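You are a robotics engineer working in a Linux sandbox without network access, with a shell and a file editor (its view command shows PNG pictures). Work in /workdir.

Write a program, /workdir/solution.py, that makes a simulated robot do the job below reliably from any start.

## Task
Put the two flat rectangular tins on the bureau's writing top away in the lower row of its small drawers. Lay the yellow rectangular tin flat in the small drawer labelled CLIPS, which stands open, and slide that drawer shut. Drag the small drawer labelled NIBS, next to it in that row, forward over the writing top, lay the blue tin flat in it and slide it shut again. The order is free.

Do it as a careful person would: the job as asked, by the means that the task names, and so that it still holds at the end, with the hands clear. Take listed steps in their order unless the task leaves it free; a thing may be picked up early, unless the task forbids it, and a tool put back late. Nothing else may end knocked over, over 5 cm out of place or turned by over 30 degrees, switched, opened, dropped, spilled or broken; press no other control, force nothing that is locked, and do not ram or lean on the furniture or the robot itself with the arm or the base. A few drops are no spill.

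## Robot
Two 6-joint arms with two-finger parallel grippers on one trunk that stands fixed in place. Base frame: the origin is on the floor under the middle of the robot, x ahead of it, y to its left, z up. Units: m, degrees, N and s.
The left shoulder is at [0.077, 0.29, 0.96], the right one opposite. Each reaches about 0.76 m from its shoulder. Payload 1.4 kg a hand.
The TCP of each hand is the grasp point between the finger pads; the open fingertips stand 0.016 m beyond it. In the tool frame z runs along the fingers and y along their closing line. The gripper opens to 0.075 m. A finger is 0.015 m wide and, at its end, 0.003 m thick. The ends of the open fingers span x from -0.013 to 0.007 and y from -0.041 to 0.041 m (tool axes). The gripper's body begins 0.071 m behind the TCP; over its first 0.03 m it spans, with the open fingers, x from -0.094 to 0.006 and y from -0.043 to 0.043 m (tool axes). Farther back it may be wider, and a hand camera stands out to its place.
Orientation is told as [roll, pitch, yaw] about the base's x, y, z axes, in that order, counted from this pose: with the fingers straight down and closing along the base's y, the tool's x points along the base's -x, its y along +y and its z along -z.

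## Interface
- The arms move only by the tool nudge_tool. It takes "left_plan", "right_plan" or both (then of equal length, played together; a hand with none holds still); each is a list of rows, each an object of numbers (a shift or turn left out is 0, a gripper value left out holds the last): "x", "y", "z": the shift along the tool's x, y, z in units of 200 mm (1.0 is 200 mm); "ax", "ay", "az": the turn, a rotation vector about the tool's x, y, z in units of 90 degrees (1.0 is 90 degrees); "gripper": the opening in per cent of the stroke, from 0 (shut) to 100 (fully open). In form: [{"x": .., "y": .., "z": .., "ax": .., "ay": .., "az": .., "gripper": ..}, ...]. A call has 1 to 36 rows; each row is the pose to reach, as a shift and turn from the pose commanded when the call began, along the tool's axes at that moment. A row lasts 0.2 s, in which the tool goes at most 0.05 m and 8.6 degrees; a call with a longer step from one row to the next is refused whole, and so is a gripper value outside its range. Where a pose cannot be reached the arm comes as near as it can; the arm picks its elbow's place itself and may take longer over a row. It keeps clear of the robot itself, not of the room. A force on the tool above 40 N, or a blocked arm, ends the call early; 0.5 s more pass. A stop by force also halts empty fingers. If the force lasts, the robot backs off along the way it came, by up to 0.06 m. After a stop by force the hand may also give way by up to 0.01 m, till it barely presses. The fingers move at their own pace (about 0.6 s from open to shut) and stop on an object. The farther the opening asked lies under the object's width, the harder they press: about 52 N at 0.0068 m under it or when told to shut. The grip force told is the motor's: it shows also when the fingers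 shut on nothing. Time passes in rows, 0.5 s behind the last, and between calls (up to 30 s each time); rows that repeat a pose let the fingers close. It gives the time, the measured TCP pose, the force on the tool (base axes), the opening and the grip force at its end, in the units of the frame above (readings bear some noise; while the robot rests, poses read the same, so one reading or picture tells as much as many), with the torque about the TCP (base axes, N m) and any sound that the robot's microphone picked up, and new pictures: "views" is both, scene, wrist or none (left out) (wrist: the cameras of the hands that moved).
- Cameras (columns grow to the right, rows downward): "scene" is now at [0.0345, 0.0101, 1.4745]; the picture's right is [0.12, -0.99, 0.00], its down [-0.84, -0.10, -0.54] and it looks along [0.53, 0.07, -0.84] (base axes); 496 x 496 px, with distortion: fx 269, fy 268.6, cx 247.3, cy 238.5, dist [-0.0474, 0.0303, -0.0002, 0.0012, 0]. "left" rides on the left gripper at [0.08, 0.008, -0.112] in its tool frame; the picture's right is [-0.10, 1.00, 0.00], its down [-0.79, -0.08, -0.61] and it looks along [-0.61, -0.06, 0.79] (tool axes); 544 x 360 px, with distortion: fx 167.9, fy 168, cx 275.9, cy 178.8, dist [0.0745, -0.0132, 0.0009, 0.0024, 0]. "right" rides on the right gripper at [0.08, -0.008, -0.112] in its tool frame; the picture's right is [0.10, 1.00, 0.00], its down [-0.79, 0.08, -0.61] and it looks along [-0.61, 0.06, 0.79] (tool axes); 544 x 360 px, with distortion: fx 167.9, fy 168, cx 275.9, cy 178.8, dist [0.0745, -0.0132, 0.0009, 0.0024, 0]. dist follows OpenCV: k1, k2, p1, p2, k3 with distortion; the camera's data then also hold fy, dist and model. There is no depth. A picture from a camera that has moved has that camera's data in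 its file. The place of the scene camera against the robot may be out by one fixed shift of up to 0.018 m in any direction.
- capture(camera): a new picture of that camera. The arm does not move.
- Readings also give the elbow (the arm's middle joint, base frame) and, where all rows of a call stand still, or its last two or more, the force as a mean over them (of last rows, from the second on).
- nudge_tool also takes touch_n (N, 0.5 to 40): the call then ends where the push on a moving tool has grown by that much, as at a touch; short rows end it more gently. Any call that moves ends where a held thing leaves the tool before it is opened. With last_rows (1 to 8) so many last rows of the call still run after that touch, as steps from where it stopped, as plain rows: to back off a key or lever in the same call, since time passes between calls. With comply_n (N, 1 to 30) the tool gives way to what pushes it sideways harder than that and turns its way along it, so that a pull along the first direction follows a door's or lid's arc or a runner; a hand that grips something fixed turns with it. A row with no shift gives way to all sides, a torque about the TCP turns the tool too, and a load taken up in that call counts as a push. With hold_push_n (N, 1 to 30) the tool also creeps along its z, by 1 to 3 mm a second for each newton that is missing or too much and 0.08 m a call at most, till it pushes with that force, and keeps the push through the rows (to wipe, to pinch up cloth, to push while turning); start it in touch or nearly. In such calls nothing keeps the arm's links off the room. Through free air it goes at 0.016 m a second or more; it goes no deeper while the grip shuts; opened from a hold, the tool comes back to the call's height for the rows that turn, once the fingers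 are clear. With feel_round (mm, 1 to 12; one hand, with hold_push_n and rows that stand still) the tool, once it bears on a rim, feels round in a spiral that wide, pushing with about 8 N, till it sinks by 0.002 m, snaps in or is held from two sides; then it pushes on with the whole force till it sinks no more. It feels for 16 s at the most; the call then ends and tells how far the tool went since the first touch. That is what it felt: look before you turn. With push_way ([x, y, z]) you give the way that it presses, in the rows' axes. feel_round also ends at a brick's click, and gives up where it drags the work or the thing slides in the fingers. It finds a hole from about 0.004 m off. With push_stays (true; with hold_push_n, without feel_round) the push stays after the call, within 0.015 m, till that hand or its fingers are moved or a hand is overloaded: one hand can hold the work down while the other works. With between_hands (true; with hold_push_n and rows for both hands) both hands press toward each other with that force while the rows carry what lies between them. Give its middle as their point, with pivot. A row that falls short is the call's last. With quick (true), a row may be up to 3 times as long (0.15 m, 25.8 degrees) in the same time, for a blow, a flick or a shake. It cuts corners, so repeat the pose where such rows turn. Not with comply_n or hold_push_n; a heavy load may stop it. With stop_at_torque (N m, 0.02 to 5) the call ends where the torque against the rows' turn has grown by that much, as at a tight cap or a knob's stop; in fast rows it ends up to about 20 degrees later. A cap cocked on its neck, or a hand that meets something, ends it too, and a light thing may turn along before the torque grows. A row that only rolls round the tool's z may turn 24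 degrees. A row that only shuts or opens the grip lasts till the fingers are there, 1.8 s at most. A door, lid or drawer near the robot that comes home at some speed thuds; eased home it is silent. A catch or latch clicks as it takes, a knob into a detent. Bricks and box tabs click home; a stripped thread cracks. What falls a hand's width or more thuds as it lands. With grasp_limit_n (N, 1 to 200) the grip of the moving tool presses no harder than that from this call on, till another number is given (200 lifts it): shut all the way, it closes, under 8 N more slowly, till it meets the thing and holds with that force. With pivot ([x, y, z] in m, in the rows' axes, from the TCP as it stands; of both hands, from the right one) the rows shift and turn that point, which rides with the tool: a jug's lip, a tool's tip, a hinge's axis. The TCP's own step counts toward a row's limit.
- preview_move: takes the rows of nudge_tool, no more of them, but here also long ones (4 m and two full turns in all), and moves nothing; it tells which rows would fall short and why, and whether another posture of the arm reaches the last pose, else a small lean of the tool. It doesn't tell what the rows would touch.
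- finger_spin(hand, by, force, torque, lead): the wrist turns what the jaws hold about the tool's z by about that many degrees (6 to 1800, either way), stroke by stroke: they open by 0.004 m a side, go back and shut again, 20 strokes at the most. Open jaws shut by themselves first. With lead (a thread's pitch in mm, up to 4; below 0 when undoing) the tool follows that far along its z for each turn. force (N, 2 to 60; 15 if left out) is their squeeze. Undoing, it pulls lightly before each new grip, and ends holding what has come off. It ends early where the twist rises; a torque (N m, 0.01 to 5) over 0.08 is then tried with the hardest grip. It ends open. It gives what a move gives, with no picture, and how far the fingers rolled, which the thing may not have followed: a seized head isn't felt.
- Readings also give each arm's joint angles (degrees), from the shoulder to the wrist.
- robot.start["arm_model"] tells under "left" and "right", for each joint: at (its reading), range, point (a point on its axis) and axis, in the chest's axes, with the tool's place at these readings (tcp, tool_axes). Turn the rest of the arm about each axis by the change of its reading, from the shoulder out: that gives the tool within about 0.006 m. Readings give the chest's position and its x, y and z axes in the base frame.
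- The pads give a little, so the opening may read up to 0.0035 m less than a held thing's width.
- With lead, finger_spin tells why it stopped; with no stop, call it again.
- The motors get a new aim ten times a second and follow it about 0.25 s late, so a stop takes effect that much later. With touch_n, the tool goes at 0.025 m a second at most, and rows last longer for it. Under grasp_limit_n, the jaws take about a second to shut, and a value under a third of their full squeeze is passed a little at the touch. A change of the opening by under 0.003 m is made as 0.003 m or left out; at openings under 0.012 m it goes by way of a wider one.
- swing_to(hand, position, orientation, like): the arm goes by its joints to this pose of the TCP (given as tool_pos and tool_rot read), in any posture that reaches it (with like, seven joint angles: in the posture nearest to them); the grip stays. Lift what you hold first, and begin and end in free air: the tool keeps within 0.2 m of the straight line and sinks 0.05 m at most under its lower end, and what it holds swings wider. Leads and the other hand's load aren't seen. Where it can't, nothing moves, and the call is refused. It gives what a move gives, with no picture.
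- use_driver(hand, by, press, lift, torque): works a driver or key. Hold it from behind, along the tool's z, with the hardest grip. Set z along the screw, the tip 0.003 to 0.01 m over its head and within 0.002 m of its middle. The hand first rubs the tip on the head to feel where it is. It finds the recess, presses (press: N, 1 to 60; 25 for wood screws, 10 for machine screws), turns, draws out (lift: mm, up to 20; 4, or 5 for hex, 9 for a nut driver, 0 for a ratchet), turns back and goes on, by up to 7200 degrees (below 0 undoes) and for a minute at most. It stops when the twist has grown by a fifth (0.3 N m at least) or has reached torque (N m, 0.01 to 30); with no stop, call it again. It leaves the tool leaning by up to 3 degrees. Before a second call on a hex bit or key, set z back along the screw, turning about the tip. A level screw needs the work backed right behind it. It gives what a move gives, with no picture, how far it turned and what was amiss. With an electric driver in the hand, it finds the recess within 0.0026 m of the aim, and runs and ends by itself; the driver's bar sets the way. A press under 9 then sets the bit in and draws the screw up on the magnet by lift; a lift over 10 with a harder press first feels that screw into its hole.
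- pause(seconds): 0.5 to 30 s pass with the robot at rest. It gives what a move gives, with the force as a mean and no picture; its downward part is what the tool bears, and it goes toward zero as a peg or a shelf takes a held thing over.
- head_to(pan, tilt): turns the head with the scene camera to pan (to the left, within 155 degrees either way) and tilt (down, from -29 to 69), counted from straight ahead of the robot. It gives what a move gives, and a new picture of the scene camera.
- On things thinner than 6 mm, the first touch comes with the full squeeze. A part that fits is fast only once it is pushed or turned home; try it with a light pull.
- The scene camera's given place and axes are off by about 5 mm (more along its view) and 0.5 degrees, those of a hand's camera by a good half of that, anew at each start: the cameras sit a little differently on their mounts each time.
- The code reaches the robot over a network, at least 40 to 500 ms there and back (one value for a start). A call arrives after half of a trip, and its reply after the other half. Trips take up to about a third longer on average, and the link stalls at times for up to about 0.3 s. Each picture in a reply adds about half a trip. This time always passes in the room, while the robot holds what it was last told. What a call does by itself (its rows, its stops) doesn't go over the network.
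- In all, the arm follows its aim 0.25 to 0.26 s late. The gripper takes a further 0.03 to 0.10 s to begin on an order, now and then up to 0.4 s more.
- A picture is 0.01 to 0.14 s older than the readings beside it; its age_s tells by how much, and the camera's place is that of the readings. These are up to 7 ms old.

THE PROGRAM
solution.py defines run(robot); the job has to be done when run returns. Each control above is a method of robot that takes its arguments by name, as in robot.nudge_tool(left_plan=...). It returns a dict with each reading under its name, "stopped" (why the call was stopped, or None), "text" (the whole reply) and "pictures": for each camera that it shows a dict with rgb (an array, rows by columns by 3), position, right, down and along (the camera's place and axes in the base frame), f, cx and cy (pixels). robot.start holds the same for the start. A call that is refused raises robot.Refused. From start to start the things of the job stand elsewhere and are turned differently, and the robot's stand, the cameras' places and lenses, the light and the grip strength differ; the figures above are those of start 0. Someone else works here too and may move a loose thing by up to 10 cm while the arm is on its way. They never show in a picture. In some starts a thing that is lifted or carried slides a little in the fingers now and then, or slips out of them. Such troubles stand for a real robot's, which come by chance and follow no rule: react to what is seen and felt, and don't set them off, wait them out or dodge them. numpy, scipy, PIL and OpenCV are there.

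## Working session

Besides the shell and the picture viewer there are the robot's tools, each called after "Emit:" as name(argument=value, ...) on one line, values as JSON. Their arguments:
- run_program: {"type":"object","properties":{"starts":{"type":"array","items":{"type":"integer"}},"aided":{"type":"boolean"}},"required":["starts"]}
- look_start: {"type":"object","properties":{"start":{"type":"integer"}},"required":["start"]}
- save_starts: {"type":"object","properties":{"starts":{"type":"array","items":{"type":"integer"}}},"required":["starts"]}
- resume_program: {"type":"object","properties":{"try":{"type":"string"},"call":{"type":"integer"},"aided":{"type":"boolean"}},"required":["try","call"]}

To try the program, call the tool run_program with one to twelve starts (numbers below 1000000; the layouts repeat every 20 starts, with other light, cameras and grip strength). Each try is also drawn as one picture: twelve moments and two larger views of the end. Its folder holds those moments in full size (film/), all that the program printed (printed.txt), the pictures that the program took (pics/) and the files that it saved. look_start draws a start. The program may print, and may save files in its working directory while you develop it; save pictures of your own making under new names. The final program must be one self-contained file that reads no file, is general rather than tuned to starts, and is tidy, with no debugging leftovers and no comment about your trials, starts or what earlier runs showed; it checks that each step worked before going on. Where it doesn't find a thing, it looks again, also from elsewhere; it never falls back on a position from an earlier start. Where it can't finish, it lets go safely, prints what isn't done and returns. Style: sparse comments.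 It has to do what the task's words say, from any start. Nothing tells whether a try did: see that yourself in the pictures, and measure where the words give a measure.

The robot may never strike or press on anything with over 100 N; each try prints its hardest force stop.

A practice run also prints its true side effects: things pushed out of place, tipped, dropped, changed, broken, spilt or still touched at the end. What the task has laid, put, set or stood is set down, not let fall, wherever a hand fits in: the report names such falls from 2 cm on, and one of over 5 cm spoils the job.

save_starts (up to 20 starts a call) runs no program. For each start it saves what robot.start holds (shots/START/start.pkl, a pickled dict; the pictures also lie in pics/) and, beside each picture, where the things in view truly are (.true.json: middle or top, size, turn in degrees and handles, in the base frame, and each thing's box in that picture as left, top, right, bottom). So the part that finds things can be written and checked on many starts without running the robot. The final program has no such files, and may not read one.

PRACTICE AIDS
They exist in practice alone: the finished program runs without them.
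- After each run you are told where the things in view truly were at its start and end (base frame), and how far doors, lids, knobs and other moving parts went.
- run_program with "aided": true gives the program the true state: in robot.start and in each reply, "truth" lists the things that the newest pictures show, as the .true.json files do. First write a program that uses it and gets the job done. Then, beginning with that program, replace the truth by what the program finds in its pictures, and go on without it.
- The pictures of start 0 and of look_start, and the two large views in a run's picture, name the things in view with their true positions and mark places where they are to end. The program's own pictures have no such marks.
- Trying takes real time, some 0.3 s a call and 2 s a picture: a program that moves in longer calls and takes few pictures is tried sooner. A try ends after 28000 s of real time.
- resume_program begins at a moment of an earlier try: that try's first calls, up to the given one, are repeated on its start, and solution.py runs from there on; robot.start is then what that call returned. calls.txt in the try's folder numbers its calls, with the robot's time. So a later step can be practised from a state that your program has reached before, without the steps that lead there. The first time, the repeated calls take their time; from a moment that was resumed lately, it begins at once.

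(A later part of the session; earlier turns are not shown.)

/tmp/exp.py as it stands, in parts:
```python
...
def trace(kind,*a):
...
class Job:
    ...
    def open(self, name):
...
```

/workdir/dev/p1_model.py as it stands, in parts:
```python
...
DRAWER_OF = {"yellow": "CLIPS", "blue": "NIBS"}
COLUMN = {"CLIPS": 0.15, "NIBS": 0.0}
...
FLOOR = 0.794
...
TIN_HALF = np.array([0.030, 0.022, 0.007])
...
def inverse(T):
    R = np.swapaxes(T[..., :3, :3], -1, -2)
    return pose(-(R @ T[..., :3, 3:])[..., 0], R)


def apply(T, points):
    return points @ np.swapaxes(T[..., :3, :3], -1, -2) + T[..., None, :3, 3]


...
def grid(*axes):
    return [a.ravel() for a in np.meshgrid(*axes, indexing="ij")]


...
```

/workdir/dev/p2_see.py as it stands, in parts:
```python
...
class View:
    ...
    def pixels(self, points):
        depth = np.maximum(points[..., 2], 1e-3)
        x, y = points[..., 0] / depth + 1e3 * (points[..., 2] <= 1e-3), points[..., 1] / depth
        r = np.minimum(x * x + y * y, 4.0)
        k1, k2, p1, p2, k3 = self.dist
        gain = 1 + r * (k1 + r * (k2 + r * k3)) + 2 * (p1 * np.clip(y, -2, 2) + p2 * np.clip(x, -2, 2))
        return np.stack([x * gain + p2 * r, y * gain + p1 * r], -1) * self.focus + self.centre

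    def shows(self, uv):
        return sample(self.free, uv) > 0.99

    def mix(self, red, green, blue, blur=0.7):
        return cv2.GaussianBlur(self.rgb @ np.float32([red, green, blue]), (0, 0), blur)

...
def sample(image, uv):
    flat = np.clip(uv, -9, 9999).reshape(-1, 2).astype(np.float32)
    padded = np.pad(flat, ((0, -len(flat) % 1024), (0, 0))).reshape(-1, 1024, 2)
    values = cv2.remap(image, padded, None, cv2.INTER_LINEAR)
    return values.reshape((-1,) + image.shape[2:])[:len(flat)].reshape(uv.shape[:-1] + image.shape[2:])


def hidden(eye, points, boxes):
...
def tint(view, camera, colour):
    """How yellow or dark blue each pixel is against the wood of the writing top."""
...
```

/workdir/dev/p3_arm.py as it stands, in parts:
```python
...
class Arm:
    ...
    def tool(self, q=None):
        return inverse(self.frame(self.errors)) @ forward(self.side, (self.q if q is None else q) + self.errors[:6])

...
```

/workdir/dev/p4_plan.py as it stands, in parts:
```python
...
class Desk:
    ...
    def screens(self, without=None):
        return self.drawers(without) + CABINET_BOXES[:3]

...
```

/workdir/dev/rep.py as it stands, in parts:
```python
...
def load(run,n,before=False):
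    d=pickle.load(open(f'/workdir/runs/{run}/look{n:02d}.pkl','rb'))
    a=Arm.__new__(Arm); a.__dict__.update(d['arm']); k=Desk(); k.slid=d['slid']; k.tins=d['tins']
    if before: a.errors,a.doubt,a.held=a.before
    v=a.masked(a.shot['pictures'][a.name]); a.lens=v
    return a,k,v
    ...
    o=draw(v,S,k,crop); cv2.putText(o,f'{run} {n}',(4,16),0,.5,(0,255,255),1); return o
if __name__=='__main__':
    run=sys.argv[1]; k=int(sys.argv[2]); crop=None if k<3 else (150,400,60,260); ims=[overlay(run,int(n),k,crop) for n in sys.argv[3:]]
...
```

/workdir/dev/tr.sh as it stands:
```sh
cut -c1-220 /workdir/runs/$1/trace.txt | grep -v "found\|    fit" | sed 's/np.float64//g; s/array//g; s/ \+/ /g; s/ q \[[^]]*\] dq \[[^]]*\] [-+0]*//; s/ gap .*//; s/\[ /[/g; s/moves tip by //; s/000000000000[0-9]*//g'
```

View /tmp/m.png

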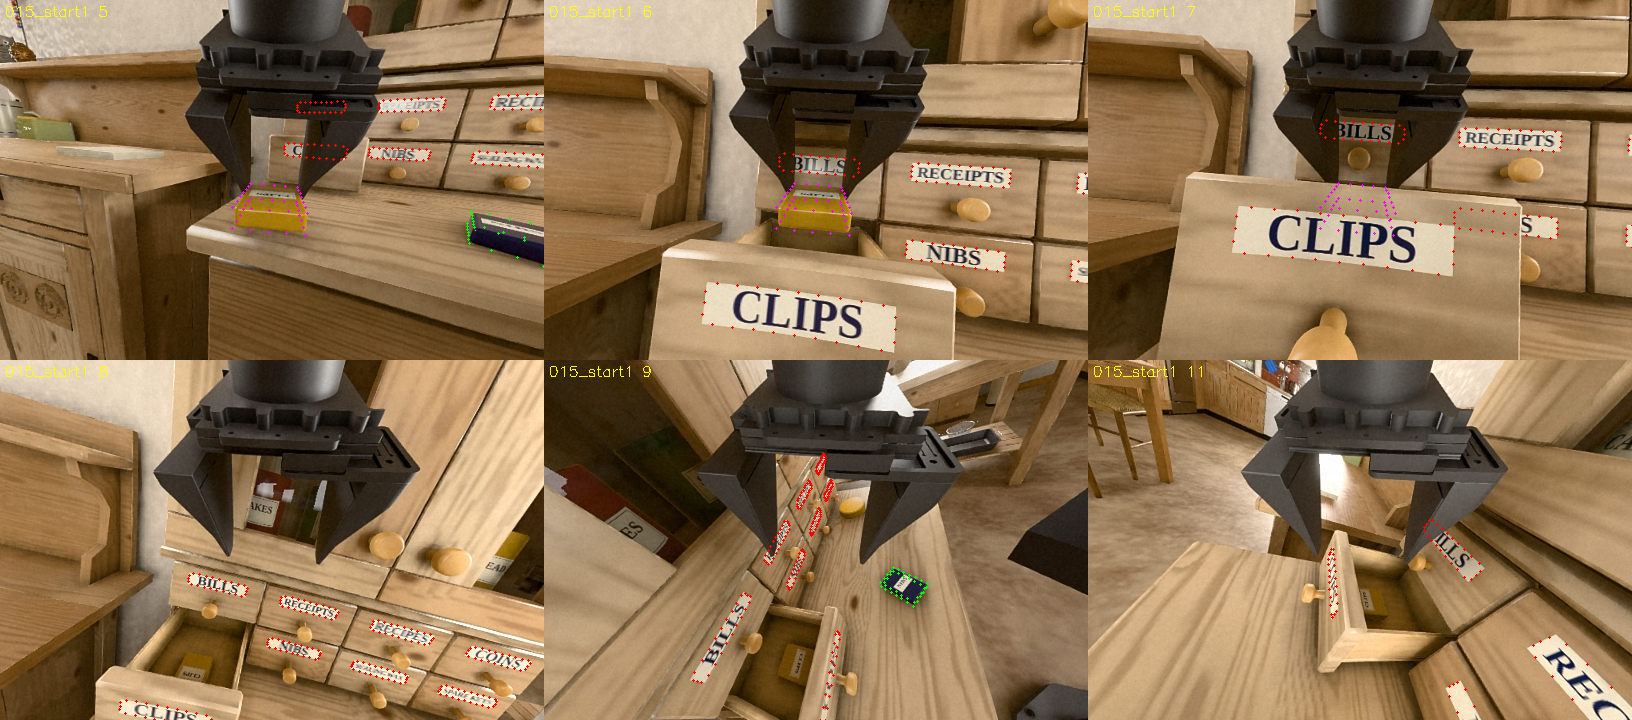

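```bash
cd /workdir/dev; cat > f1.py <<'E'
from rep import *
import re,glob
def inside_looks():
    out=[]
    for run in sorted(glob.glob('/workdir/runs/01[5-9]*')+glob.glob('/workdir/runs/0[2-9][0-9]*')):
        n=None;col=None
        for l in open(run+'/trace.txt'):
            m=re.match(r'\s+look (\d+)',l)
            if m: n=int(m.group(1))
            m=re.match(r'direct (\w+)',l)
            if m: col=m.group(1)
            if 'inside' in l: out.append((run.split('/')[-1],n,col,l.strip()))
    return out
if __name__=='__main__':
  ims=[]
  for run,n,col,l in inside_looks():
    a,d,v=load(run,n); C=a.tool()@a.mount; y0=COLUMN[DRAWER_OF[col]]
    xs,ys=np.arange(0.04,-0.12,-0.001),np.arange(0.08,-0.08,-0.001)+y0
    P=np.c_[(*grid(xs,ys,[FLOOR+.012]),)]
    uv=v.pixels(apply(inverse(C),P)); rgb=sample(v.rgb,uv).reshape(len(xs),-1,3)
    vis=(v.shows(uv)&~hidden(C[:3,3],P,d.screens())).reshape(len(xs),-1)
    t=sample(tint(v,C,col),uv).reshape(len(xs),-1)
    A=np.clip(rgb*1.8,0,255)[...,::-1]*(0.4+0.6*vis[...,None]); B=np.clip(t*2.5,0,255)[...,None].repeat(3,2)*vis[...,None]
    o=np.ascontiguousarray(np.vstack([A,B]).astype(np.uint8)); cv2.putText(o,f'{run[9:]} {n}',(2,12),0,.4,(0,255,255),1); ims.append(o); print(run,n,col,l)
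  while len(ims)%10: ims.append(ims[0]*0)
  cv2.imwrite('/tmp/m.png',np.vstack([np.hstack(ims[i:i+10]) for i in range(0,len(ims),10)]))
E
python3 f1.py
```

```text
015_start1 8 yellow inside None
015_start1 9 yellow inside None
015_start1 10 yellow inside None
015_start1 11 yellow inside None
015_start1 18 yellow inside None
015_start1 19 yellow inside None
015_start1 20 yellow inside None
015_start1 21 yellow inside None
015_start1 44 blue inside None
015_start1 45 blue inside None
015_start1 46 blue inside None
015_start1 47 blue inside None
015_start1 54 blue inside None
015_start1 55 blue inside None
015_start1 56 blue inside None
015_start1 57 blue inside None
015_start1 64 blue inside None
015_start1 65 blue inside None
015_start1 66 blue inside None
015_start1 67 blue inside None
015_start1 74 blue inside None
015_start1 75 blue inside None
015_start1 76 blue inside None
015_start1 77 blue inside None
015_start12 57 yellow inside [-30. 146. 801.]
015_start12 132 blue inside None
015_start12 133 blue inside [-23.8  -5.3 801. ]
015_start19 22 yellow inside [-33.2 161.  801. ]
015_start19 52 blue inside [-45.7   6.3 801. ]
```

View /tmp/m.png

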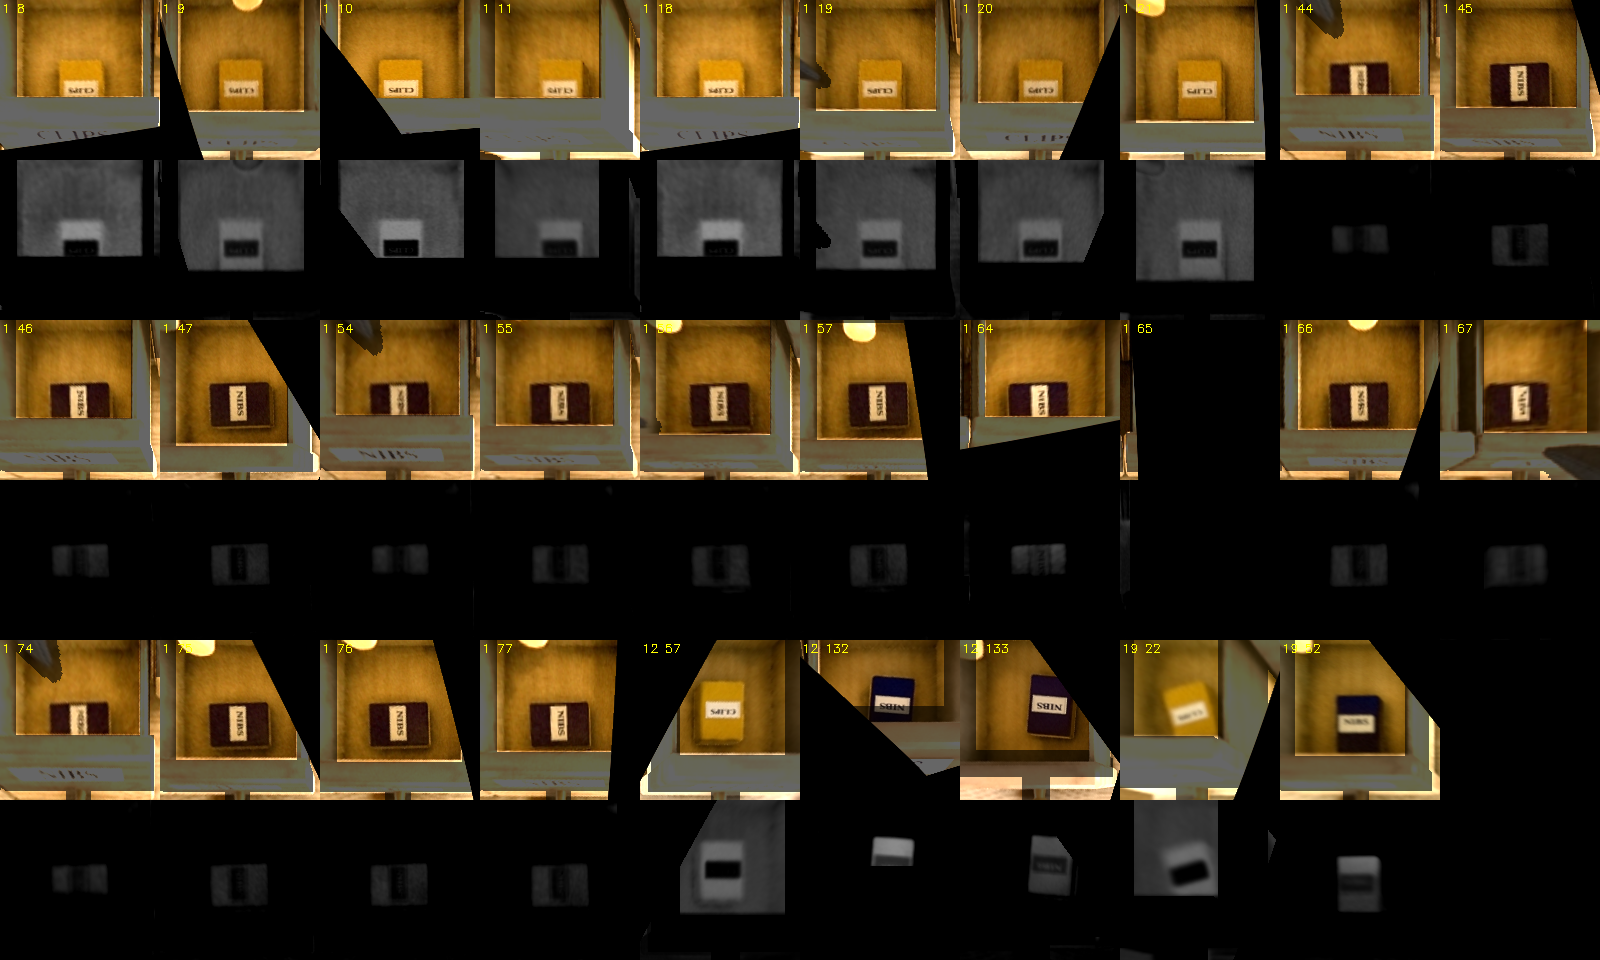

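```bash
cd /workdir/dev; cat > f2.py <<'E'
from f1 import *
ims=[]
for run,n,col,l in inside_looks():
    a,d,v=load(run,n); C=a.tool()@a.mount; y0=COLUMN[DRAWER_OF[col]]
    xs,ys=np.arange(0.03,-0.095,-0.001),np.arange(0.062,-0.062,-0.001)+y0
    P=np.c_[(*grid(xs,ys,[FLOOR+.012]),)]
    uv=v.pixels(apply(inverse(C),P)); rgb=sample(v.rgb,uv)
    vis=(v.shows(uv)&~hidden(C[:3,3],P,d.screens()))
    if vis.sum()<100: continue
    wood=np.median(rgb[vis],0)+1
    more, less = np.eye(3)[[1, 2] if col == "yellow" else [2, 0]] / wood
    hue = 180 * v.mix(*(more - less)) / (v.mix(*(more + less)) + 1.5)
    if col=='blue': hue=hue + 28 * np.clip(0.9 - v.mix(*less), 0, 1)
    t=sample(hue,uv); g=sample(v.mix(0,1/wood[1],0),uv)
    print(run,n,col,wood,np.percentile(t[vis],[1,25,50,75,85,92,98]), np.percentile(g[vis]*100,[25,50,75,85,92,98]))
    t=t.reshape(len(xs),-1); vis=vis.reshape(len(xs),-1); g=g.reshape(len(xs),-1)
    B=np.clip(128+t*3,0,255)[...,None].repeat(3,2)*vis[...,None]
    A=np.clip(100*g,0,255)[...,None].repeat(3,2)*vis[...,None]
    o=np.ascontiguousarray(np.vstack([A,B]).astype(np.uint8)); cv2.putText(o,f'{run[9:]} {n}',(2,12),0,.4,(0,255,255),1); ims.append(o)
while len(ims)%10: ims.append(ims[0]*0)
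cv2.imwrite('/tmp/m.png',np.vstack([np.hstack(ims[i:i+10]) for i in range(0,len(ims),10)]))
E
python3 f2.py
```

```text
015_start1 8 yellow [98.3 66.6 14.1] [-75.4 -17.8   0.5  21.   32.   40.2  68.4] [ 81.3  99.  115.1 120.9 125.  160.9]
015_start1 9 yellow [85.1 56.2  9.5] [-88.5 -19.9   1.8  24.6  35.3  44.6  63.6] [ 82.3  98.6 113.  120.4 126.  172.3]
015_start1 10 yellow [97.2 64.8 11.6] [-88.  -14.3   0.2  21.8  32.3  44.8  72.3] [ 81.5  98.8 112.9 121.  126.2 178.5]
015_start1 11 yellow [91.2 61.  10.7] [-89.9 -14.1   1.   21.4  30.6  42.5  67.6] [ 78.3  99.  114.6 124.1 129.7 171.6]
015_start1 18 yellow [101.9  68.9  14.8] [-74.9 -17.6   0.1  19.4  30.5  39.4  69.7] [ 80.9  99.2 114.2 119.1 123.7 159.5]
015_start1 19 yellow [84.7 56.   9.3] [-93.  -14.3   1.7  21.5  31.3  43.5  66.2] [ 83.   99.  111.9 122.2 128.7 182.4]
015_start1 20 yellow [80.1 53.   9. ] [-91.1 -20.6   2.1  20.9  30.2  39.7  62.7] [ 83.2  98.7 113.5 120.4 128.5 172.5]
015_start1 21 yellow [86.3 56.7  9.2] [-95.1 -19.    0.1  23.6  36.1  50.   66. ] [ 81.2  98.8 114.4 121.2 127.  185.9]
015_start1 44 blue [78.  51.   8.6] [-43.2 -18.5  10.5  27.6  41.7  55.4 101.3] [ 77.4  98.9 123.1 129.5 134.6 184.6]
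015_start1 45 blue [69.8 45.7  7.5] [-47.2 -18.6   3.8  25.3  40.7  57.4 105.4] [ 69.3  98.  120.8 129.5 136.9 204.1]
015_start1 46 blue [78.7 52.4 10. ] [-41.9 -17.    7.4  27.6  38.   48.8  97.3] [ 75.1  98.7 122.9 132.6 139.7 197. ]
015_start1 47 blue [69.1 45.   7.3] [-49.6 -21.9   5.1  27.6  41.7  63.5 104.9] [ 69.   98.  132.5 144.6 154.9 228.6]
015_start1 54 blue [71.  46.3  7.4] [-50.2 -19.5   6.3  27.4  41.   58.8 103.1] [ 75.1  98.4 121.4 128.7 134.  182.4]
015_start1 55 blue [71.6 47.1  8.1] [-47.6 -16.8   4.9  25.1  39.4  56.4  99.4] [ 71.8  98.9 121.9 129.  133.9 184.4]
015_start1 56 blue [67.3 44.   7.2] [-54.5 -18.5   5.2  25.   41.4  59.8 103.3] [ 67.7  98.8 126.4 135.7 143.1 199.7]
015_start1 57 blue [75.8 50.2  9.8] [-42.4 -13.3   7.2  27.1  47.1  74.8  95.3] [ 57.   98.1 124.5 132.2 151.2 278.6]
015_start1 64 blue [82.3 53.5 11. ] [-48.7 -26.    5.8  26.5  46.2  69.5  98.1] [ 69.5  98.9 129.4 137.2 146.6 212. ]
015_start1 66 blue [77.8 50.5  8.8] [-46.9 -19.    9.2  27.5  44.4  63.8 100.7] [ 68.5  98.6 120.5 127.8 134.4 200.2]
015_start1 67 blue [64.  40.4  7.2] [-56.3 -27.9  13.6  41.2  51.6  70.1 109.9] [ 72.5  99.4 156.2 177.  188.  243.5]
015_start1 74 blue [80.5 53.4  9.7] [-50.2 -19.6   8.4  24.5  38.2  53.   97.4] [ 76.2  99.  121.9 128.  133.2 182.2]
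015_start1 75 blue [73.5 48.5  8.9] [-45.5 -15.1   4.9  22.8  41.5  73.1  98.1] [ 66.9  98.1 124.8 133.9 144.7 220.4]
015_start1 76 blue [76.8 50.5  8.9] [-45.9 -16.8   3.5  24.2  39.5  55.6  99.1] [ 70.8  98.3 121.1 133.2 142.1 207.3]
015_start1 77 blue [80.6 52.8  9.6] [-43.  -15.2   8.8  28.5  40.4  57.   99.6] [ 70.   98.  123.  132.7 140.4 191.5]
015_start12 57 yellow [71.4 48.8  7.2] [-115.   -26.8    0.7   26.4   43.    58.5   69.1] [ 76.   98.6 130.  152.2 166.6 235.9]
015_start12 132 blue [64.2 42.8 13. ] [-46.5 -31.2  -7.8   6.9  82.1 103.  116. ] [ 74.4  97.4 125.5 134.3 144.1 253.8]
015_start12 133 blue [60.2 39.7  9.2] [-47.2 -27.3  -6.2  23.2  70.8  93.9 100.6] [ 62.8  97.1 123.6 135.9 144.4 248.5]
015_start19 22 yellow [77.5 56.1  8.3] [-108.2  -30.5   -2.9   18.3   38.7   58.    70.2] [ 76.5  98.5 123.8 139.1 164.6 201.5]
015_start19 52 blue [67.  48.2 11.9] [-44.8 -18.4   0.2  20.   46.4  83.  101. ] [ 69.5  97.7 121.2 132.  145.4 198.2]
```

View /tmp/m.png

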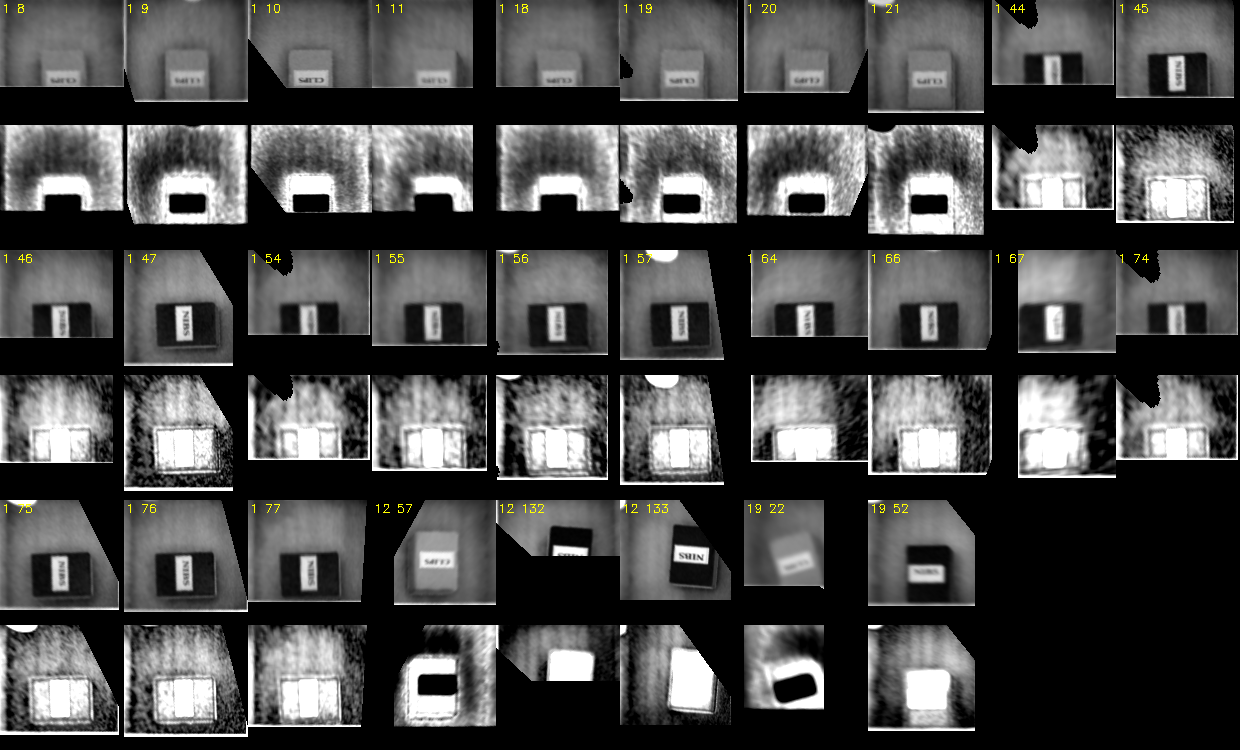

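```bash
cd /workdir/dev; cat > f3.py <<'E'
from f1 import *
def lies_inside(view, camera, name, screens):
    xs, ys = np.arange(-0.1, 0.04, 0.001), COLUMN[name] + np.arange(-0.062, 0.062, 0.001)
    plane = np.c_[tuple(grid(xs, ys, [FLOOR + 2 * TIN_HALF[2]]))]
    uv = view.pixels(apply(inverse(camera), plane))
    shown = (view.shows(uv) & ~hidden(camera[:3, 3], plane, screens)).reshape(len(xs), -1)
    shown = cv2.erode(shown.astype(np.uint8), np.ones((5, 5))) > 0
    if shown.sum() < 1500: return None
    white = sample(view.mix(0, 0, 1, 0.5), uv).reshape(shown.shape) * shown
    wood, paper = np.median(white[shown]), np.sort(white[shown])[-150]
    bright = cv2.morphologyEx((white > wood + 0.45 * (paper - wood)).astype(np.uint8), cv2.MORPH_CLOSE, np.ones((3, 3)))
    out=[]
    for c in cv2.findContours(bright, cv2.RETR_EXTERNAL, cv2.CHAIN_APPROX_SIMPLE)[0]:
        short, long = sorted(cv2.minAreaRect(c)[1])
        if short*long>150: out.append((round(long+1),round(short+1),round(cv2.contourArea(c)/(short*long),2)))
    return round(wood),round(paper),shown.sum(),out
ins=inside_looks()
for run,n,col,l in ins:
    a,d,v=load(run,n); C=a.tool()@a.mount
    print(run,n,col,lies_inside(v,C,DRAWER_OF[col],d.screens()))
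print('others')
for run,ns in (('015_start12',range(1,57,2)),('015_start19',range(10,21)),('015_start1',range(1,7))):
  for n in ns:
    a,d,v=load(run,n); C=a.tool()@a.mount
    r=lies_inside(v,C,'CLIPS',d.screens())
    if r: print(run,n,r)
E
python3 f3.py
```

```text
015_start1 8 yellow (12, 74, np.int64(11780), [(35, 14, 0.95)])
015_start1 9 yellow (8, 62, np.int64(13415), [(31, 11, 0.71), (35, 17, 0.85)])
015_start1 10 yellow (9, 79, np.int64(10999), [(34, 17, 0.91)])
015_start1 11 yellow (9, 72, np.int64(9504), [(35, 15, 0.97)])
015_start1 18 yellow (13, 77, np.int64(11780), [(34, 14, 0.99)])
015_start1 19 yellow (8, 67, np.int64(12205), [(34, 16, 0.98)])
015_start1 20 yellow (8, 61, np.int64(11937), [(34, 17, 0.91)])
015_start1 21 yellow (8, 70, np.int64(13680), [(27, 16, 0.9), (34, 16, 0.98)])
015_start1 44 blue (8, 70, np.int64(9610), [(28, 18, 0.91)])
015_start1 45 blue (6, 70, np.int64(12141), [(35, 17, 0.95)])
015_start1 46 blue (9, 77, np.int64(10767), [(31, 17, 0.95)])
015_start1 47 blue (6, 70, np.int64(11882), [(34, 17, 0.94)])
015_start1 54 blue (6, 62, np.int64(9884), [(28, 17, 0.97)])
015_start1 55 blue (7, 66, np.int64(11648), [(34, 17, 0.96)])
015_start1 56 blue (6, 78, np.int64(12238), [(24, 13, 0.91), (34, 17, 0.92)])
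015_start1 57 blue (9, 96, np.int64(10433), [(32, 17, 0.83), (34, 16, 0.96)])
015_start1 64 blue (9, 91, np.int64(11020), [(30, 18, 0.87)])
015_start1 65 blue None
015_start1 66 blue (7, 79, np.int64(13275), [(30, 11, 0.72), (35, 17, 0.91)])
015_start1 67 blue (6, 83, np.int64(10878), [(34, 18, 0.94)])
015_start1 74 blue (9, 73, np.int64(9466), [(27, 17, 0.95)])
015_start1 75 blue (8, 85, np.int64(11448), [(37, 16, 0.79), (34, 17, 0.93)])
015_start1 76 blue (8, 79, np.int64(12869), [(34, 10, 0.74), (34, 17, 0.96)])
015_start1 77 blue (8, 83, np.int64(12470), [(29, 8, 0.73), (34, 17, 0.92)])
015_start12 57 yellow (6, 98, np.int64(10116), [(35, 17, 0.94)])
015_start12 132 blue (9, 88, np.int64(7349), [(35, 8, 0.77)])
015_start12 133 blue (9, 84, np.int64(9299), [(35, 17, 0.91)])
015_start19 22 yellow (8, 83, np.int64(7505), [(36, 19, 0.9)])
015_start19 52 blue (10, 78, np.int64(10951), [(15, 13, 0.91), (35, 17, 0.99)])
others
015_start19 10 (52, 95, np.int64(5667), [(60, 23, 0.61), (128, 20, 0.4)])
015_start19 11 (55, 101, np.int64(5714), [(54, 30, 0.55), (127, 20, 0.42)])
015_start19 12 (107, 138, np.int64(4934), [(51, 8, 0.65)])
015_start19 13 (101, 124, np.int64(3898), [(54, 12, 0.57)])
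015_start1 1 (5, 12, np.int64(2386), [(22, 14, 0.57), (32, 16, 0.66)])
```

```bash
cd /workdir/dev; sh tr.sh 015_start12 | grep -n "^direct\|^staged\|SETBACK\|FAILURE\|STOP\|TEXT\|^release\|inside\|^hold\|detour\|^laying\|knob\|spot\|gripped\|bureau" | sed 's/(([/[/g' | cut -c1-140 | head -150
```

```text
sed: -e expression #1, char 9: unterminated 's' command
```

```bash
cd /workdir/dev; sh tr.sh 015_start12 | grep -n "^direct\|^staged\|SETBACK\|FAILURE\|STOP\|TEXT\|^release\|inside\|^hold\|detour\|^laying\|knob\|gripped\|bureau" | tr -d '()' | cut -c1-120 | head -150
```

```text
3:bureau [769.1 -158.1] 0.7 8
9:direct yellow inf None None False
10:staged 36.3 left 0, 30.0, -0.007 [-230., 165.], -45
26: gripped 0.0433
37:direct yellow 36.3 left 0, 25.0, 0.013 False
38:staged 35.9 left 0, 35.0, -0.015 [-230., 65.], -15
50: gripped 0.0432
55:laying [-51.6 190. 840.7] inf
56:SETBACK the tin cannot be brought down in the drawer
66:direct yellow 36.3 left 0, 25.0, 0.013 False
67:staged 35.9 left 0, 35.0, -0.015 [-230., 65.], -15
81: gripped 0.0433
86:laying [-63.2 175.1 833.1] inf
87:SETBACK the tin cannot be brought down in the drawer
96:direct yellow 36.3 left 0, 25.0, 0.013 False
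97:staged 35.9 left 0, 35.0, -0.015 [-230., 65.], -15
110: gripped 0.0432
115:laying [-83.6 190. 831.9] inf
116:SETBACK the tin cannot be brought down in the drawer
125:direct yellow 36.3 left 0, 25.0, 0.013 False
126:staged 35.9 left 0, 35.0, -0.015 [-230., 65.], -15
139: gripped 0.0433
144:laying [-63.1 185.7 836.5] inf
145:SETBACK the tin cannot be brought down in the drawer
154:direct yellow 36.3 left 0, 25.0, 0.013 False
155:staged 35.9 left 0, 35.0, -0.015 [-230., 65.], -15
168: gripped 0.0432
173:laying [-52.6 190. 834.7] inf
174:SETBACK the tin cannot be brought down in the drawer
183:direct yellow 36.3 left 0, 25.0, 0.013 False
184:staged 34.3 left 0, 45.0, -0.007 [-245., 65.], -90
197: gripped 0.0431
202:laying [-63.3 176.4 836. ] inf
203:SETBACK the tin cannot be brought down in the drawer
212:direct yellow 36.3 left 0, 25.0, 0.013 False
213:staged 34.3 left 0, 45.0, -0.007 [-245., 65.], -90
228: gripped 0.0435
233:laying [-63. 179.9 834.5] inf
234:SETBACK the tin cannot be brought down in the drawer
243:direct yellow 36.3 left 0, 25.0, 0.013 False
244:staged 34.3 left 0, 45.0, -0.007 [-245., 65.], -90
257: gripped 0.0432
262:laying [-52. 173.2 857.5] 38.7
275:release [-0.9 -1.2 1.3] [-56.4 171. 841. ]
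282: inside [-30. 146. 801.]
283:hold [[0.1, 0. , 21.6, -2.6, -87.5], 16.2, 'left', [-0. , 0. , 21.5, 1.8, 73.6], 15.7, 'right']
293: TEXT ['heard: thud']
308:hold [[66.7, -8.8, 18.6], 4.0, 'right']
309:direct blue 15.3 right 2, 25.0, 0.013 True
310:staged 15.3 right 2, 20.0, 0.002999999999999999 [-230., 115.], -135
326: gripped 0.0433
327: STOP stopped in row 8 right hand: the held thing left the tool; the commanded pose is now the measured one
329:SETBACK the tin slipped out of the fingers
334:hold [[66.8, -8.8, 16.7], 4.0, 'right']
335:direct blue 15.3 right 0, 25.0, 0.013 True
336:staged 15.3 right 0, 20.0, 0.002999999999999999 [-245., 115.], 90
352: gripped 0.0432
366:hold [[45.8, -0.9, 12.1], 4.7, 'right']
367:direct blue 15.3 right 0, 25.0, 0.013 False
378: knob 0.0212
402:FAILURE the label of the NIBS drawer is not seen
417:direct blue 22.4 right 0, 20.0, 0.013 False
418:staged 15.3 right 0, 15.0, -0.007 [-245., 90.], 90
423:SETBACK the tin lies elsewhere now
424:direct blue 29.3 right 2, 40.0, 0.002999999999999999 False
425:staged 15.3 right 2, 40.0, -0.007 [-230., 65.], -90
432:SETBACK the tin lies elsewhere now
433:direct blue 23.1 right 2, 30.0, 0.013 False
434:staged 15.3 right 2, 25.0, -0.007 [-215., 65.], -120
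440:SETBACK the tin lies elsewhere now
441:direct blue 23.1 right 2, 30.0, 0.013 False
442:staged 15.3 right 2, 25.0, -0.007 [-230., 65.], -90
456:SETBACK the tin lies elsewhere now
457:direct blue 29.9 right 1, 25.0, 0.005 False
458:staged 15.3 right 1, 25.0, -0.005 [-230., 65.], -90
464:SETBACK the tin lies elsewhere now
465:direct blue 25.0 right 2, 35.0, 0.013 False
466:staged 15.3 right 2, 35.0, -0.007 [-230., 65.], -90
483: gripped 0.0435
500:direct blue 22.4 right 2, 20.0, 0.013 False
501:staged 15.3 right 2, 15.0, -0.007 [-230., 65.], -90
517: gripped 0.0435
534:direct blue 22.4 right 2, 20.0, 0.013 False
550: gripped 0.0435
551: STOP stopped in row 8 right hand: the held thing left the tool; the commanded pose is now the measured one
553:SETBACK the tin slipped out of the fingers
559:direct blue 19.3 right 0, 15.0, 0.013 False
575: gripped 0.0432
580:laying [-39.4 -14. 839.3] 18.1
596: STOP stopped in row 4 right hand: the arm was blocked; the commanded pose is now the measured one
599:SETBACK stopped in row 4 right hand: the arm was blocked; the commanded pose is now the measured one
612:hold [[14.6, 5.2, 8.3], 10.6, 'right']
613:direct blue 25.0 right 0, 35.0, 0.013 False
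628: knob 0.0197
643:hold [[-70.7, -3.8, -13.7], 4.1, 'left', [-5. , 5.9, -3.4], 10.6, 'right']
644:direct blue 25.0 right 0, 35.0, 0.013 False
655: knob 0.0211
668:direct blue 25.0 right 0, 35.0, 0.013 False
674:SETBACK the tin lies elsewhere now
675:direct blue 22.4 right 0, 20.0, 0.013 False
690: gripped 0.0432
695:laying [-40.7 -18.8 841.8] 25.1
701:laying [-42.8 -17.2 851.1] 26.9
715:release [1.1 -0.1 2.4] [-40.1 -15.7 830.3]
720: inside None
725: inside [-23.8 -5.3 801. ]
726:hold [[-0. , 0. , 21.8, 0.1, 89.4], 16.4, 'right']
735: TEXT ['heard: thud']
```

```bash
cd /workdir/dev; cat b1.py | head -40; cat > f4.py <<'E'
from b1 import *
E
sh tr.sh 015_start12 | sed -n '366,423p;575,667p' | tr -d '()' | cut -c1-130
```

```text
import pickle,time,geo,sys
from p4_plan import *
np.set_printoptions(suppress=True,linewidth=200,precision=1)
Ls=geo.layouts()
class R: pass
def setup(s):
    rb=R(); rb.start=pickle.load(open(f'../shots/{s}/start.pkl','rb')); L=Ls[s]
    A=[Arm(rb,h) for h in('left','right')]
    for a in A: a.bureau=pose(L['O'],L['Rb']); a.q=PARKED
    d=Desk(); d.tins={c:pose(L['tins'][c[0]][0],turn(2,L['tins'][c[0]][1]+90)) for c in('yellow','blue')}
    return A,d
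def desc(T): 
    z=T[:3,2]; return f'{T[:3,3]*1000} tilt {np.degrees(np.arccos(-z[2])):.0f} yaw {np.degrees(np.arctan2(z[1],z[0])):.0f} slope {np.degrees(np.arcsin(T[2,1])):.0f}'
if __name__=='__main__':
  for s in (0,2,12,15,5,11,1,7,8,19):
    A,d=setup(s); d.tins={}
    for name,dd in(('CLIPS',d),('NIBS',d.changed(CLIPS=0,NIBS=TRAVEL))):
        for a in A:
            t=time.time(); r=[laying(a,dd,name,inverse(grasp(0,phi,FAR_END[0])),.044) for phi in(5,10,15,20,30,40)]; f=np.array([x[1] for x in r])
            if not np.isfinite(f.min()): continue
            T=r[f.argmin()][0]; held=inverse(grasp(0,(5,10,15,20,30,40)[f.argmin()],FAR_END[0])); W=way_in(a,dd,T,held,.044)
            Q=resample(a.joints(np.concatenate([W,T[None]])),np.linspace(0,2,30))
            print(s,name,a.name[0],f*1000,desc(T),'j3 %.0f'%a.joints(T)[2],'in %.1f'%(1000*clearance(a,Q,dd,.054,held,may_rest=True).min()),'%.1fs'%(time.time()-t))
hold [[45.8, -0.9, 12.1], 4.7, 'right']
direct blue 15.3 right 0, 25.0, 0.013 False
 r t385 at [-59.3 -8.8 824.8] err [-0.2 0.2 1.5] F [-5.4, 0.1, 1.5]
 fix 99/104 [-1.6 3.2 -0.1]
 CLIPS 0.4
 look 72 at [-60.8 -5.6 824.7]
 r t388 at [-40.8 -2.5 816.9] err [0.9 1.6 2.3] F [-7.3, -1.5, 1.9]
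 fix 91/93 [0.8 -3.5 -0.2]
 CLIPS 0.5
 look 73 at [-40. -6. 816.7]
 r t390 at [-23.5 1.7 808.5] err [0.9 0.8 2.6] F [-8.0, -1.0, 1.7]
 r t392 at [-24. 1.3 807. ] err [0.4 0.5 1.1] F [-6.0, -0.9, 1.4]
 knob 0.0212
 r t396 at [-42.2 0.7 807. ] err [7.1 -0.2 1.1] F [13.7, 2.1, -6.0]
 r t398 at [-72.7 0.3 806.8] err [1.5 -0.6 0.9] F [13.2, 2.5, -5.8]
 r t401 at [-100. 0.1 806.6] err [-0.9 -0.8 0.7] F [12.7, 2.5, -6.4]
 r t403 at [-122.8 1.1 806.4] err [1.1 0.2 0.5] F [12.4, 2.4, -6.2]
 r t407 at [-137.6 1.1 806.7] err [2.4 0.2 0.8] F [17.1, 4.2, -9.2]
 r t412 at [-166.9 -8.2 818.4] err [0. 0.1 -2.7] F [4.8, 1.5, -1.9]
 fix 48/49 [-0.3 2. 0.6]
 look 74 at [-167.3 -6.2 818.9]
 r t416 at [-249.7 -42.8 886. ] err [0.5 0.2 -0.1] F [3.5, 0.6, -2.5]
 fix 137/144 [0.6 -0.4 1.3]
 look 75 at [-249.1 -43.1 887.3]
 r t420 at [-217.7 -64.2 866.1] err [0.5 0. 1.7] F [-3.6, -0.1, 1.4]
 fix 108/111 [-0. 0.8 0.4]
 look 76 at [-217.7 -63.5 866.5]
 r t424 at [-217.7 -40.5 900.2] err [0.8 0.1 -1.1] F [3.5, 0.2, -1.3]
 fix 105/108 [0.2 -0.8 -0.1]
 look 77 at [-217.5 -41.3 900.1]
 r t428 at [-221.5 79.9 919.1] err [1.3 0.9 0.6] F [-3.8, -4.4, 0.3]
 fix 140/142 [-0.1 -1.1 -1.4]
 look 78 at [-221.6 78.8 917.7]
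 r t433 at [-241. 2.3 909.6] err [1. 0.2 0.2] F [3.1, 1.2, -1.6]
 fix 99/101 [-1.9 1.7 -1.3]
 look 79 at [-242.9 4. 908.3]
FAILURE the label of the NIBS drawer is not seen
 r t437 at [-230.9 108.9 895. ] err [0.5 -0.5 1.3] F [-5.8, -2.9, -0.6]
 fix 85/92 [0.8 -3.7 1.2]
 look 80 at [-230.1 105.2 896.2]
 spot blue [-245.4, 106.5], 90.0
 r t441 at [-219.8 -29.1 914.6] err [0.1 -0.3 -2.1] F [4.8, 1.1, -0.3]
 fix 82/88 [0.4 2.5 1.8]
 look 81 at [-219.4 -26.7 916.4]
 r t445 at [-293.6 121.6 905.8] err [0.5 1.6 -1.5] F [3.9, 3.1, -1.1]
 fix 108/109 [0.3 -0.4 -1.3]
 look 82 at [-293.3 121.2 904.4]
 r t449 at [-203.9 -17.2 969.9] err [1.7 1. 1.2] F [-4.4, -2.0, -0.9]
 fix 120/122 [0.4 3.6 0.4]
 NIBS 111.1
 look 83 at [-203.5 -13.6 970.4]
direct blue 22.4 right 0, 20.0, 0.013 False
staged 15.3 right 0, 15.0, -0.007 [-245., 90.], 90
 r t455 at [-244.8 90.1 833. ] err [0.6 -1.3 -0.3] F [3.2, 2.0, 0.2]
 look 84 at [-244.8 90.1 833. ]
 spot blue [-196.1, 76.9], -89.4
 r t459 at [-244.3 83.1 854.7] err [0.6 -0.3 -3.1] F [2.9, 2.1, 0.1]
SETBACK the tin lies elsewhere now
 gripped 0.0432
 r t586 at [-229.3 74.8 807.9] err [-1.1 -0.6 -9.2] F [-3.9, -1.7, 2.7]
 held [-1. 0.6 0.7 -2.2] 0.92 0.96 0.96
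 fix 1/15 [-1.3 -0.3 -2.4]
 look 109 at [-229.3 74.8 807.9]
laying [-39.4 -14. 839.3] 18.1
 r t593 at [-93.7 2.1 862.7] err [-32.3 15.4 -63.7] F [-0.2, 3.8, -2.0]
 held [-1.7 0.4 -0. -2.7] 0.34 0.96 0.99
 fix 84/103 [-3.8 5.6 -2.7]
 CLIPS 0.6
 look 110 at [-97.5 7.7 860. ]
 r t595 at [-49.6 -29.5 981.1] err [11.8 -16.2 54.7] F [-2.0, -0.6, -0.3]
 r t597 at [-57.4 -20.1 947. ] err [4.1 -6.8 20.7] F [-8.5, -3.8, 0.5]
 r t598 at [-61.1 -15.3 930.1] err [0.3 -2. 3.7] F [-6.0, -1.9, 0.0]
 r t601 at [-54.4 -9.1 909.5] err [6.8 2.3 26.5] F [-6.3, -1.4, 3.7]
 r t603 at [-52.8 -9.7 908.8] err [8.3 1.6 25.8] F [-2.8, -1.3, 5.5]
 r t604 at [-53.1 -8.7 907.9] err [8.1 2.6 24.9] F [-3.1, -2.0, 7.4]
 r t606 at [-52.8 -9.1 906.5] err [8.4 2.2 23.6] F [-8.7, -2.6, 8.9]
 held [-1.1 0.4 6.1 -12.4] 0.79 0.74 0.78
 fix 40/81 [2.7 -7. 4.3]
 look 111 at [-52.8 -9.1 906.5]
 STOP stopped in row 4 right hand: the arm was blocked; the commanded pose is now the measured one
 r t608 at [-49.2 -10.2 914.4] err [11.9 1.1 31.4] F [3.0, 1.1, 0.5]
 r t611 at [-59.2 -12.6 993. ] err [2.2 0.7 66.6] F [1.7, -0.3, -0.8]
SETBACK stopped in row 4 right hand: the arm was blocked; the commanded pose is now the measured one
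 r t618 at [-189.1 82. 870.4] err [39.7 7.2 55.2] F [-2.2, 0.0, -0.6]
 held [-1.3 0.8 1.5 -1.3] 0.92 0.95 0.95
 fix 46/61 [2.9 -8. -0.5]
 CLIPS 0.6
 NIBS 71.6
 look 112 at [-186.2 74. 869.9]
 r t622 at [-193.5 83.6 848.1] err [34.8 2.8 54. ] F [-2.9, -1.9, -1.3]
 r t624 at [-230.3 78.4 796.6] err [-2. -2.5 2.4] F [-0.6, 0.4, -0.3]
 r t628 at [-196.5 74.6 893.8] err [34.3 5.5 60.2] F [2.3, 0.7, 1.0]
 fix 0/59 [0. 0. 0.1]
 look 113 at [-196.5 74.6 893.8]
 spot blue [-206.9, 79.6], 88.2
hold [[14.6, 5.2, 8.3], 10.6, 'right']
direct blue 25.0 right 0, 35.0, 0.013 False
 r t634 at [-78.1 8.5 926.5] err [49.9 8.3 97. ] F [3.8, 0.5, -0.9]
 fix 158/159 [-0.6 6.3 1.8]
 CLIPS 0.7
 look 114 at [-78.6 14.8 928.3]
 r t639 at [-77. 5.3 901.7] err [34.8 4.9 84. ] F [-5.2, -1.5, 0.9]
 r t640 at [-103.7 1.7 836.2] err [8. 1.4 18.5] F [-1.1, -0.5, 1.2]
 r t642 at [-112.8 0.2 815.8] err [-1.1 -0.2 -1.9] F [0.0, 0.6, 0.2]
 fix 115/117 [0.7 -2.7 1.3]
 CLIPS 0.7
 look 115 at [-112.1 -2.5 817.1]
 r t645 at [-88.7 -1.3 846.1] err [6.9 -1.8 40.1] F [-10.9, -3.1, 0.3]
 r t646 at [-75.9 2.4 841.8] err [19.7 1.8 35.8] F [-19.5, -5.7, 2.9]
 r t648 at [-75.4 5.8 835.8] err [20.1 5.2 29.8] F [-6.0, -1.9, 3.4]
 r t649 at [-90. 3.4 801.5] err [5.6 2.8 -4.5] F [0.7, -0.3, 1.5]
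 knob 0.0197
 r t653 at [-103.4 2.9 804.3] err [6.3 2.3 -1.7] F [11.9, 3.1, -15.0]
 r t655 at [-124.1 2.1 804.5] err [-0.1 1.5 -1.5] F [14.4, 3.1, -15.6]
 r t659 at [-140.1 2.3 804.4] err [-0.1 1.7 -1.6] F [14.2, 3.5, -15.3]
 r t664 at [-123.6 8.3 920.5] err [29.7 4.7 72.3] F [3.6, 1.6, -1.3]
 fix 142/143 [0.3 0.7 -0.7]
 CLIPS 0.9
 look 116 at [-123.3 9. 919.8]
 r t668 at [-243.2 -32.8 930.7] err [11.4 2.4 31.4] F [3.1, 1.6, -0.1]
 fix 151/155 [-0.4 0.6 0.9]
 look 117 at [-243.7 -31.8 931.3]
 r t672 at [-154. 38.3 921.3] err [-0.8 0.2 1.3] F [-5.1, -2.4, -0.7]
 fix 100/105 [-0.3 -1.7 -0.9]
 NIBS 103.9
 look 118 at [-154.2 36.6 920.4]
hold [[-70.7, -3.8, -13.7], 4.1, 'left', [-5. , 5.9, -3.4], 10.6, 'right']
direct blue 25.0 right 0, 35.0, 0.013 False
 r t676 at [-159.8 -0.5 832.1] err [0.5 0.1 2.7] F [-0.6, 0.6, 2.0]
 fix 118/123 [0.1 2. 0.9]
 look 119 at [-159.6 1.5 833. ]
 r t678 at [-140.9 0.4 822.5] err [3.2 0.8 4.9] F [-5.2, -0.7, 1.9]
 r t680 at [-140.6 0. 822.6] err [3.5 0.5 4.9] F [-1.4, -0.5, 1.6]
 r t681 at [-143.1 -0.5 817.5] err [1. -0.1 -0.2] F [-3.0, -1.3, 0.7]
 fix 99/102 [0.2 -0.9 -0.2]
 look 120 at [-142.9 -1.3 817.2]
 r t684 at [-126.5 0.5 808.3] err [1.4 0.7 2.4] F [-5.3, -1.8, 1.7]
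 r t686 at [-126.7 0.4 807.4] err [1.2 0.6 1.4] F [-2.4, -0.6, 0.8]
 knob 0.0211
 r t690 at [-130.4 2.5 807.2] err [9.6 2.8 1.3] F [12.4, 3.4, -5.4]
 r t695 at [-159.5 1.5 822.4] err [-0.3 -0.2 -3.6] F [4.6, 1.2, -1.5]
 fix 107/109 [0.2 -1.4 -0.5]
 look 121 at [-159.3 0.1 821.9]
 r t698 at [-201.2 14.7 915.7] err [-1. -2.1 -5.7] F [0.0, 0.3, -2.0]
 fix 116/118 [-1. 1.1 -0. ]
 look 122 at [-202.2 15.9 915.7]
 r t702 at [-116.9 23. 928.8] err [-1.1 0.2 0.2] F [-5.3, -3.5, 0.3]
 fix 155/159 [0.6 -0.5 -0.3]
 CLIPS 0.9
 NIBS 106.4
 look 123 at [-116.2 22.5 928.5]
```

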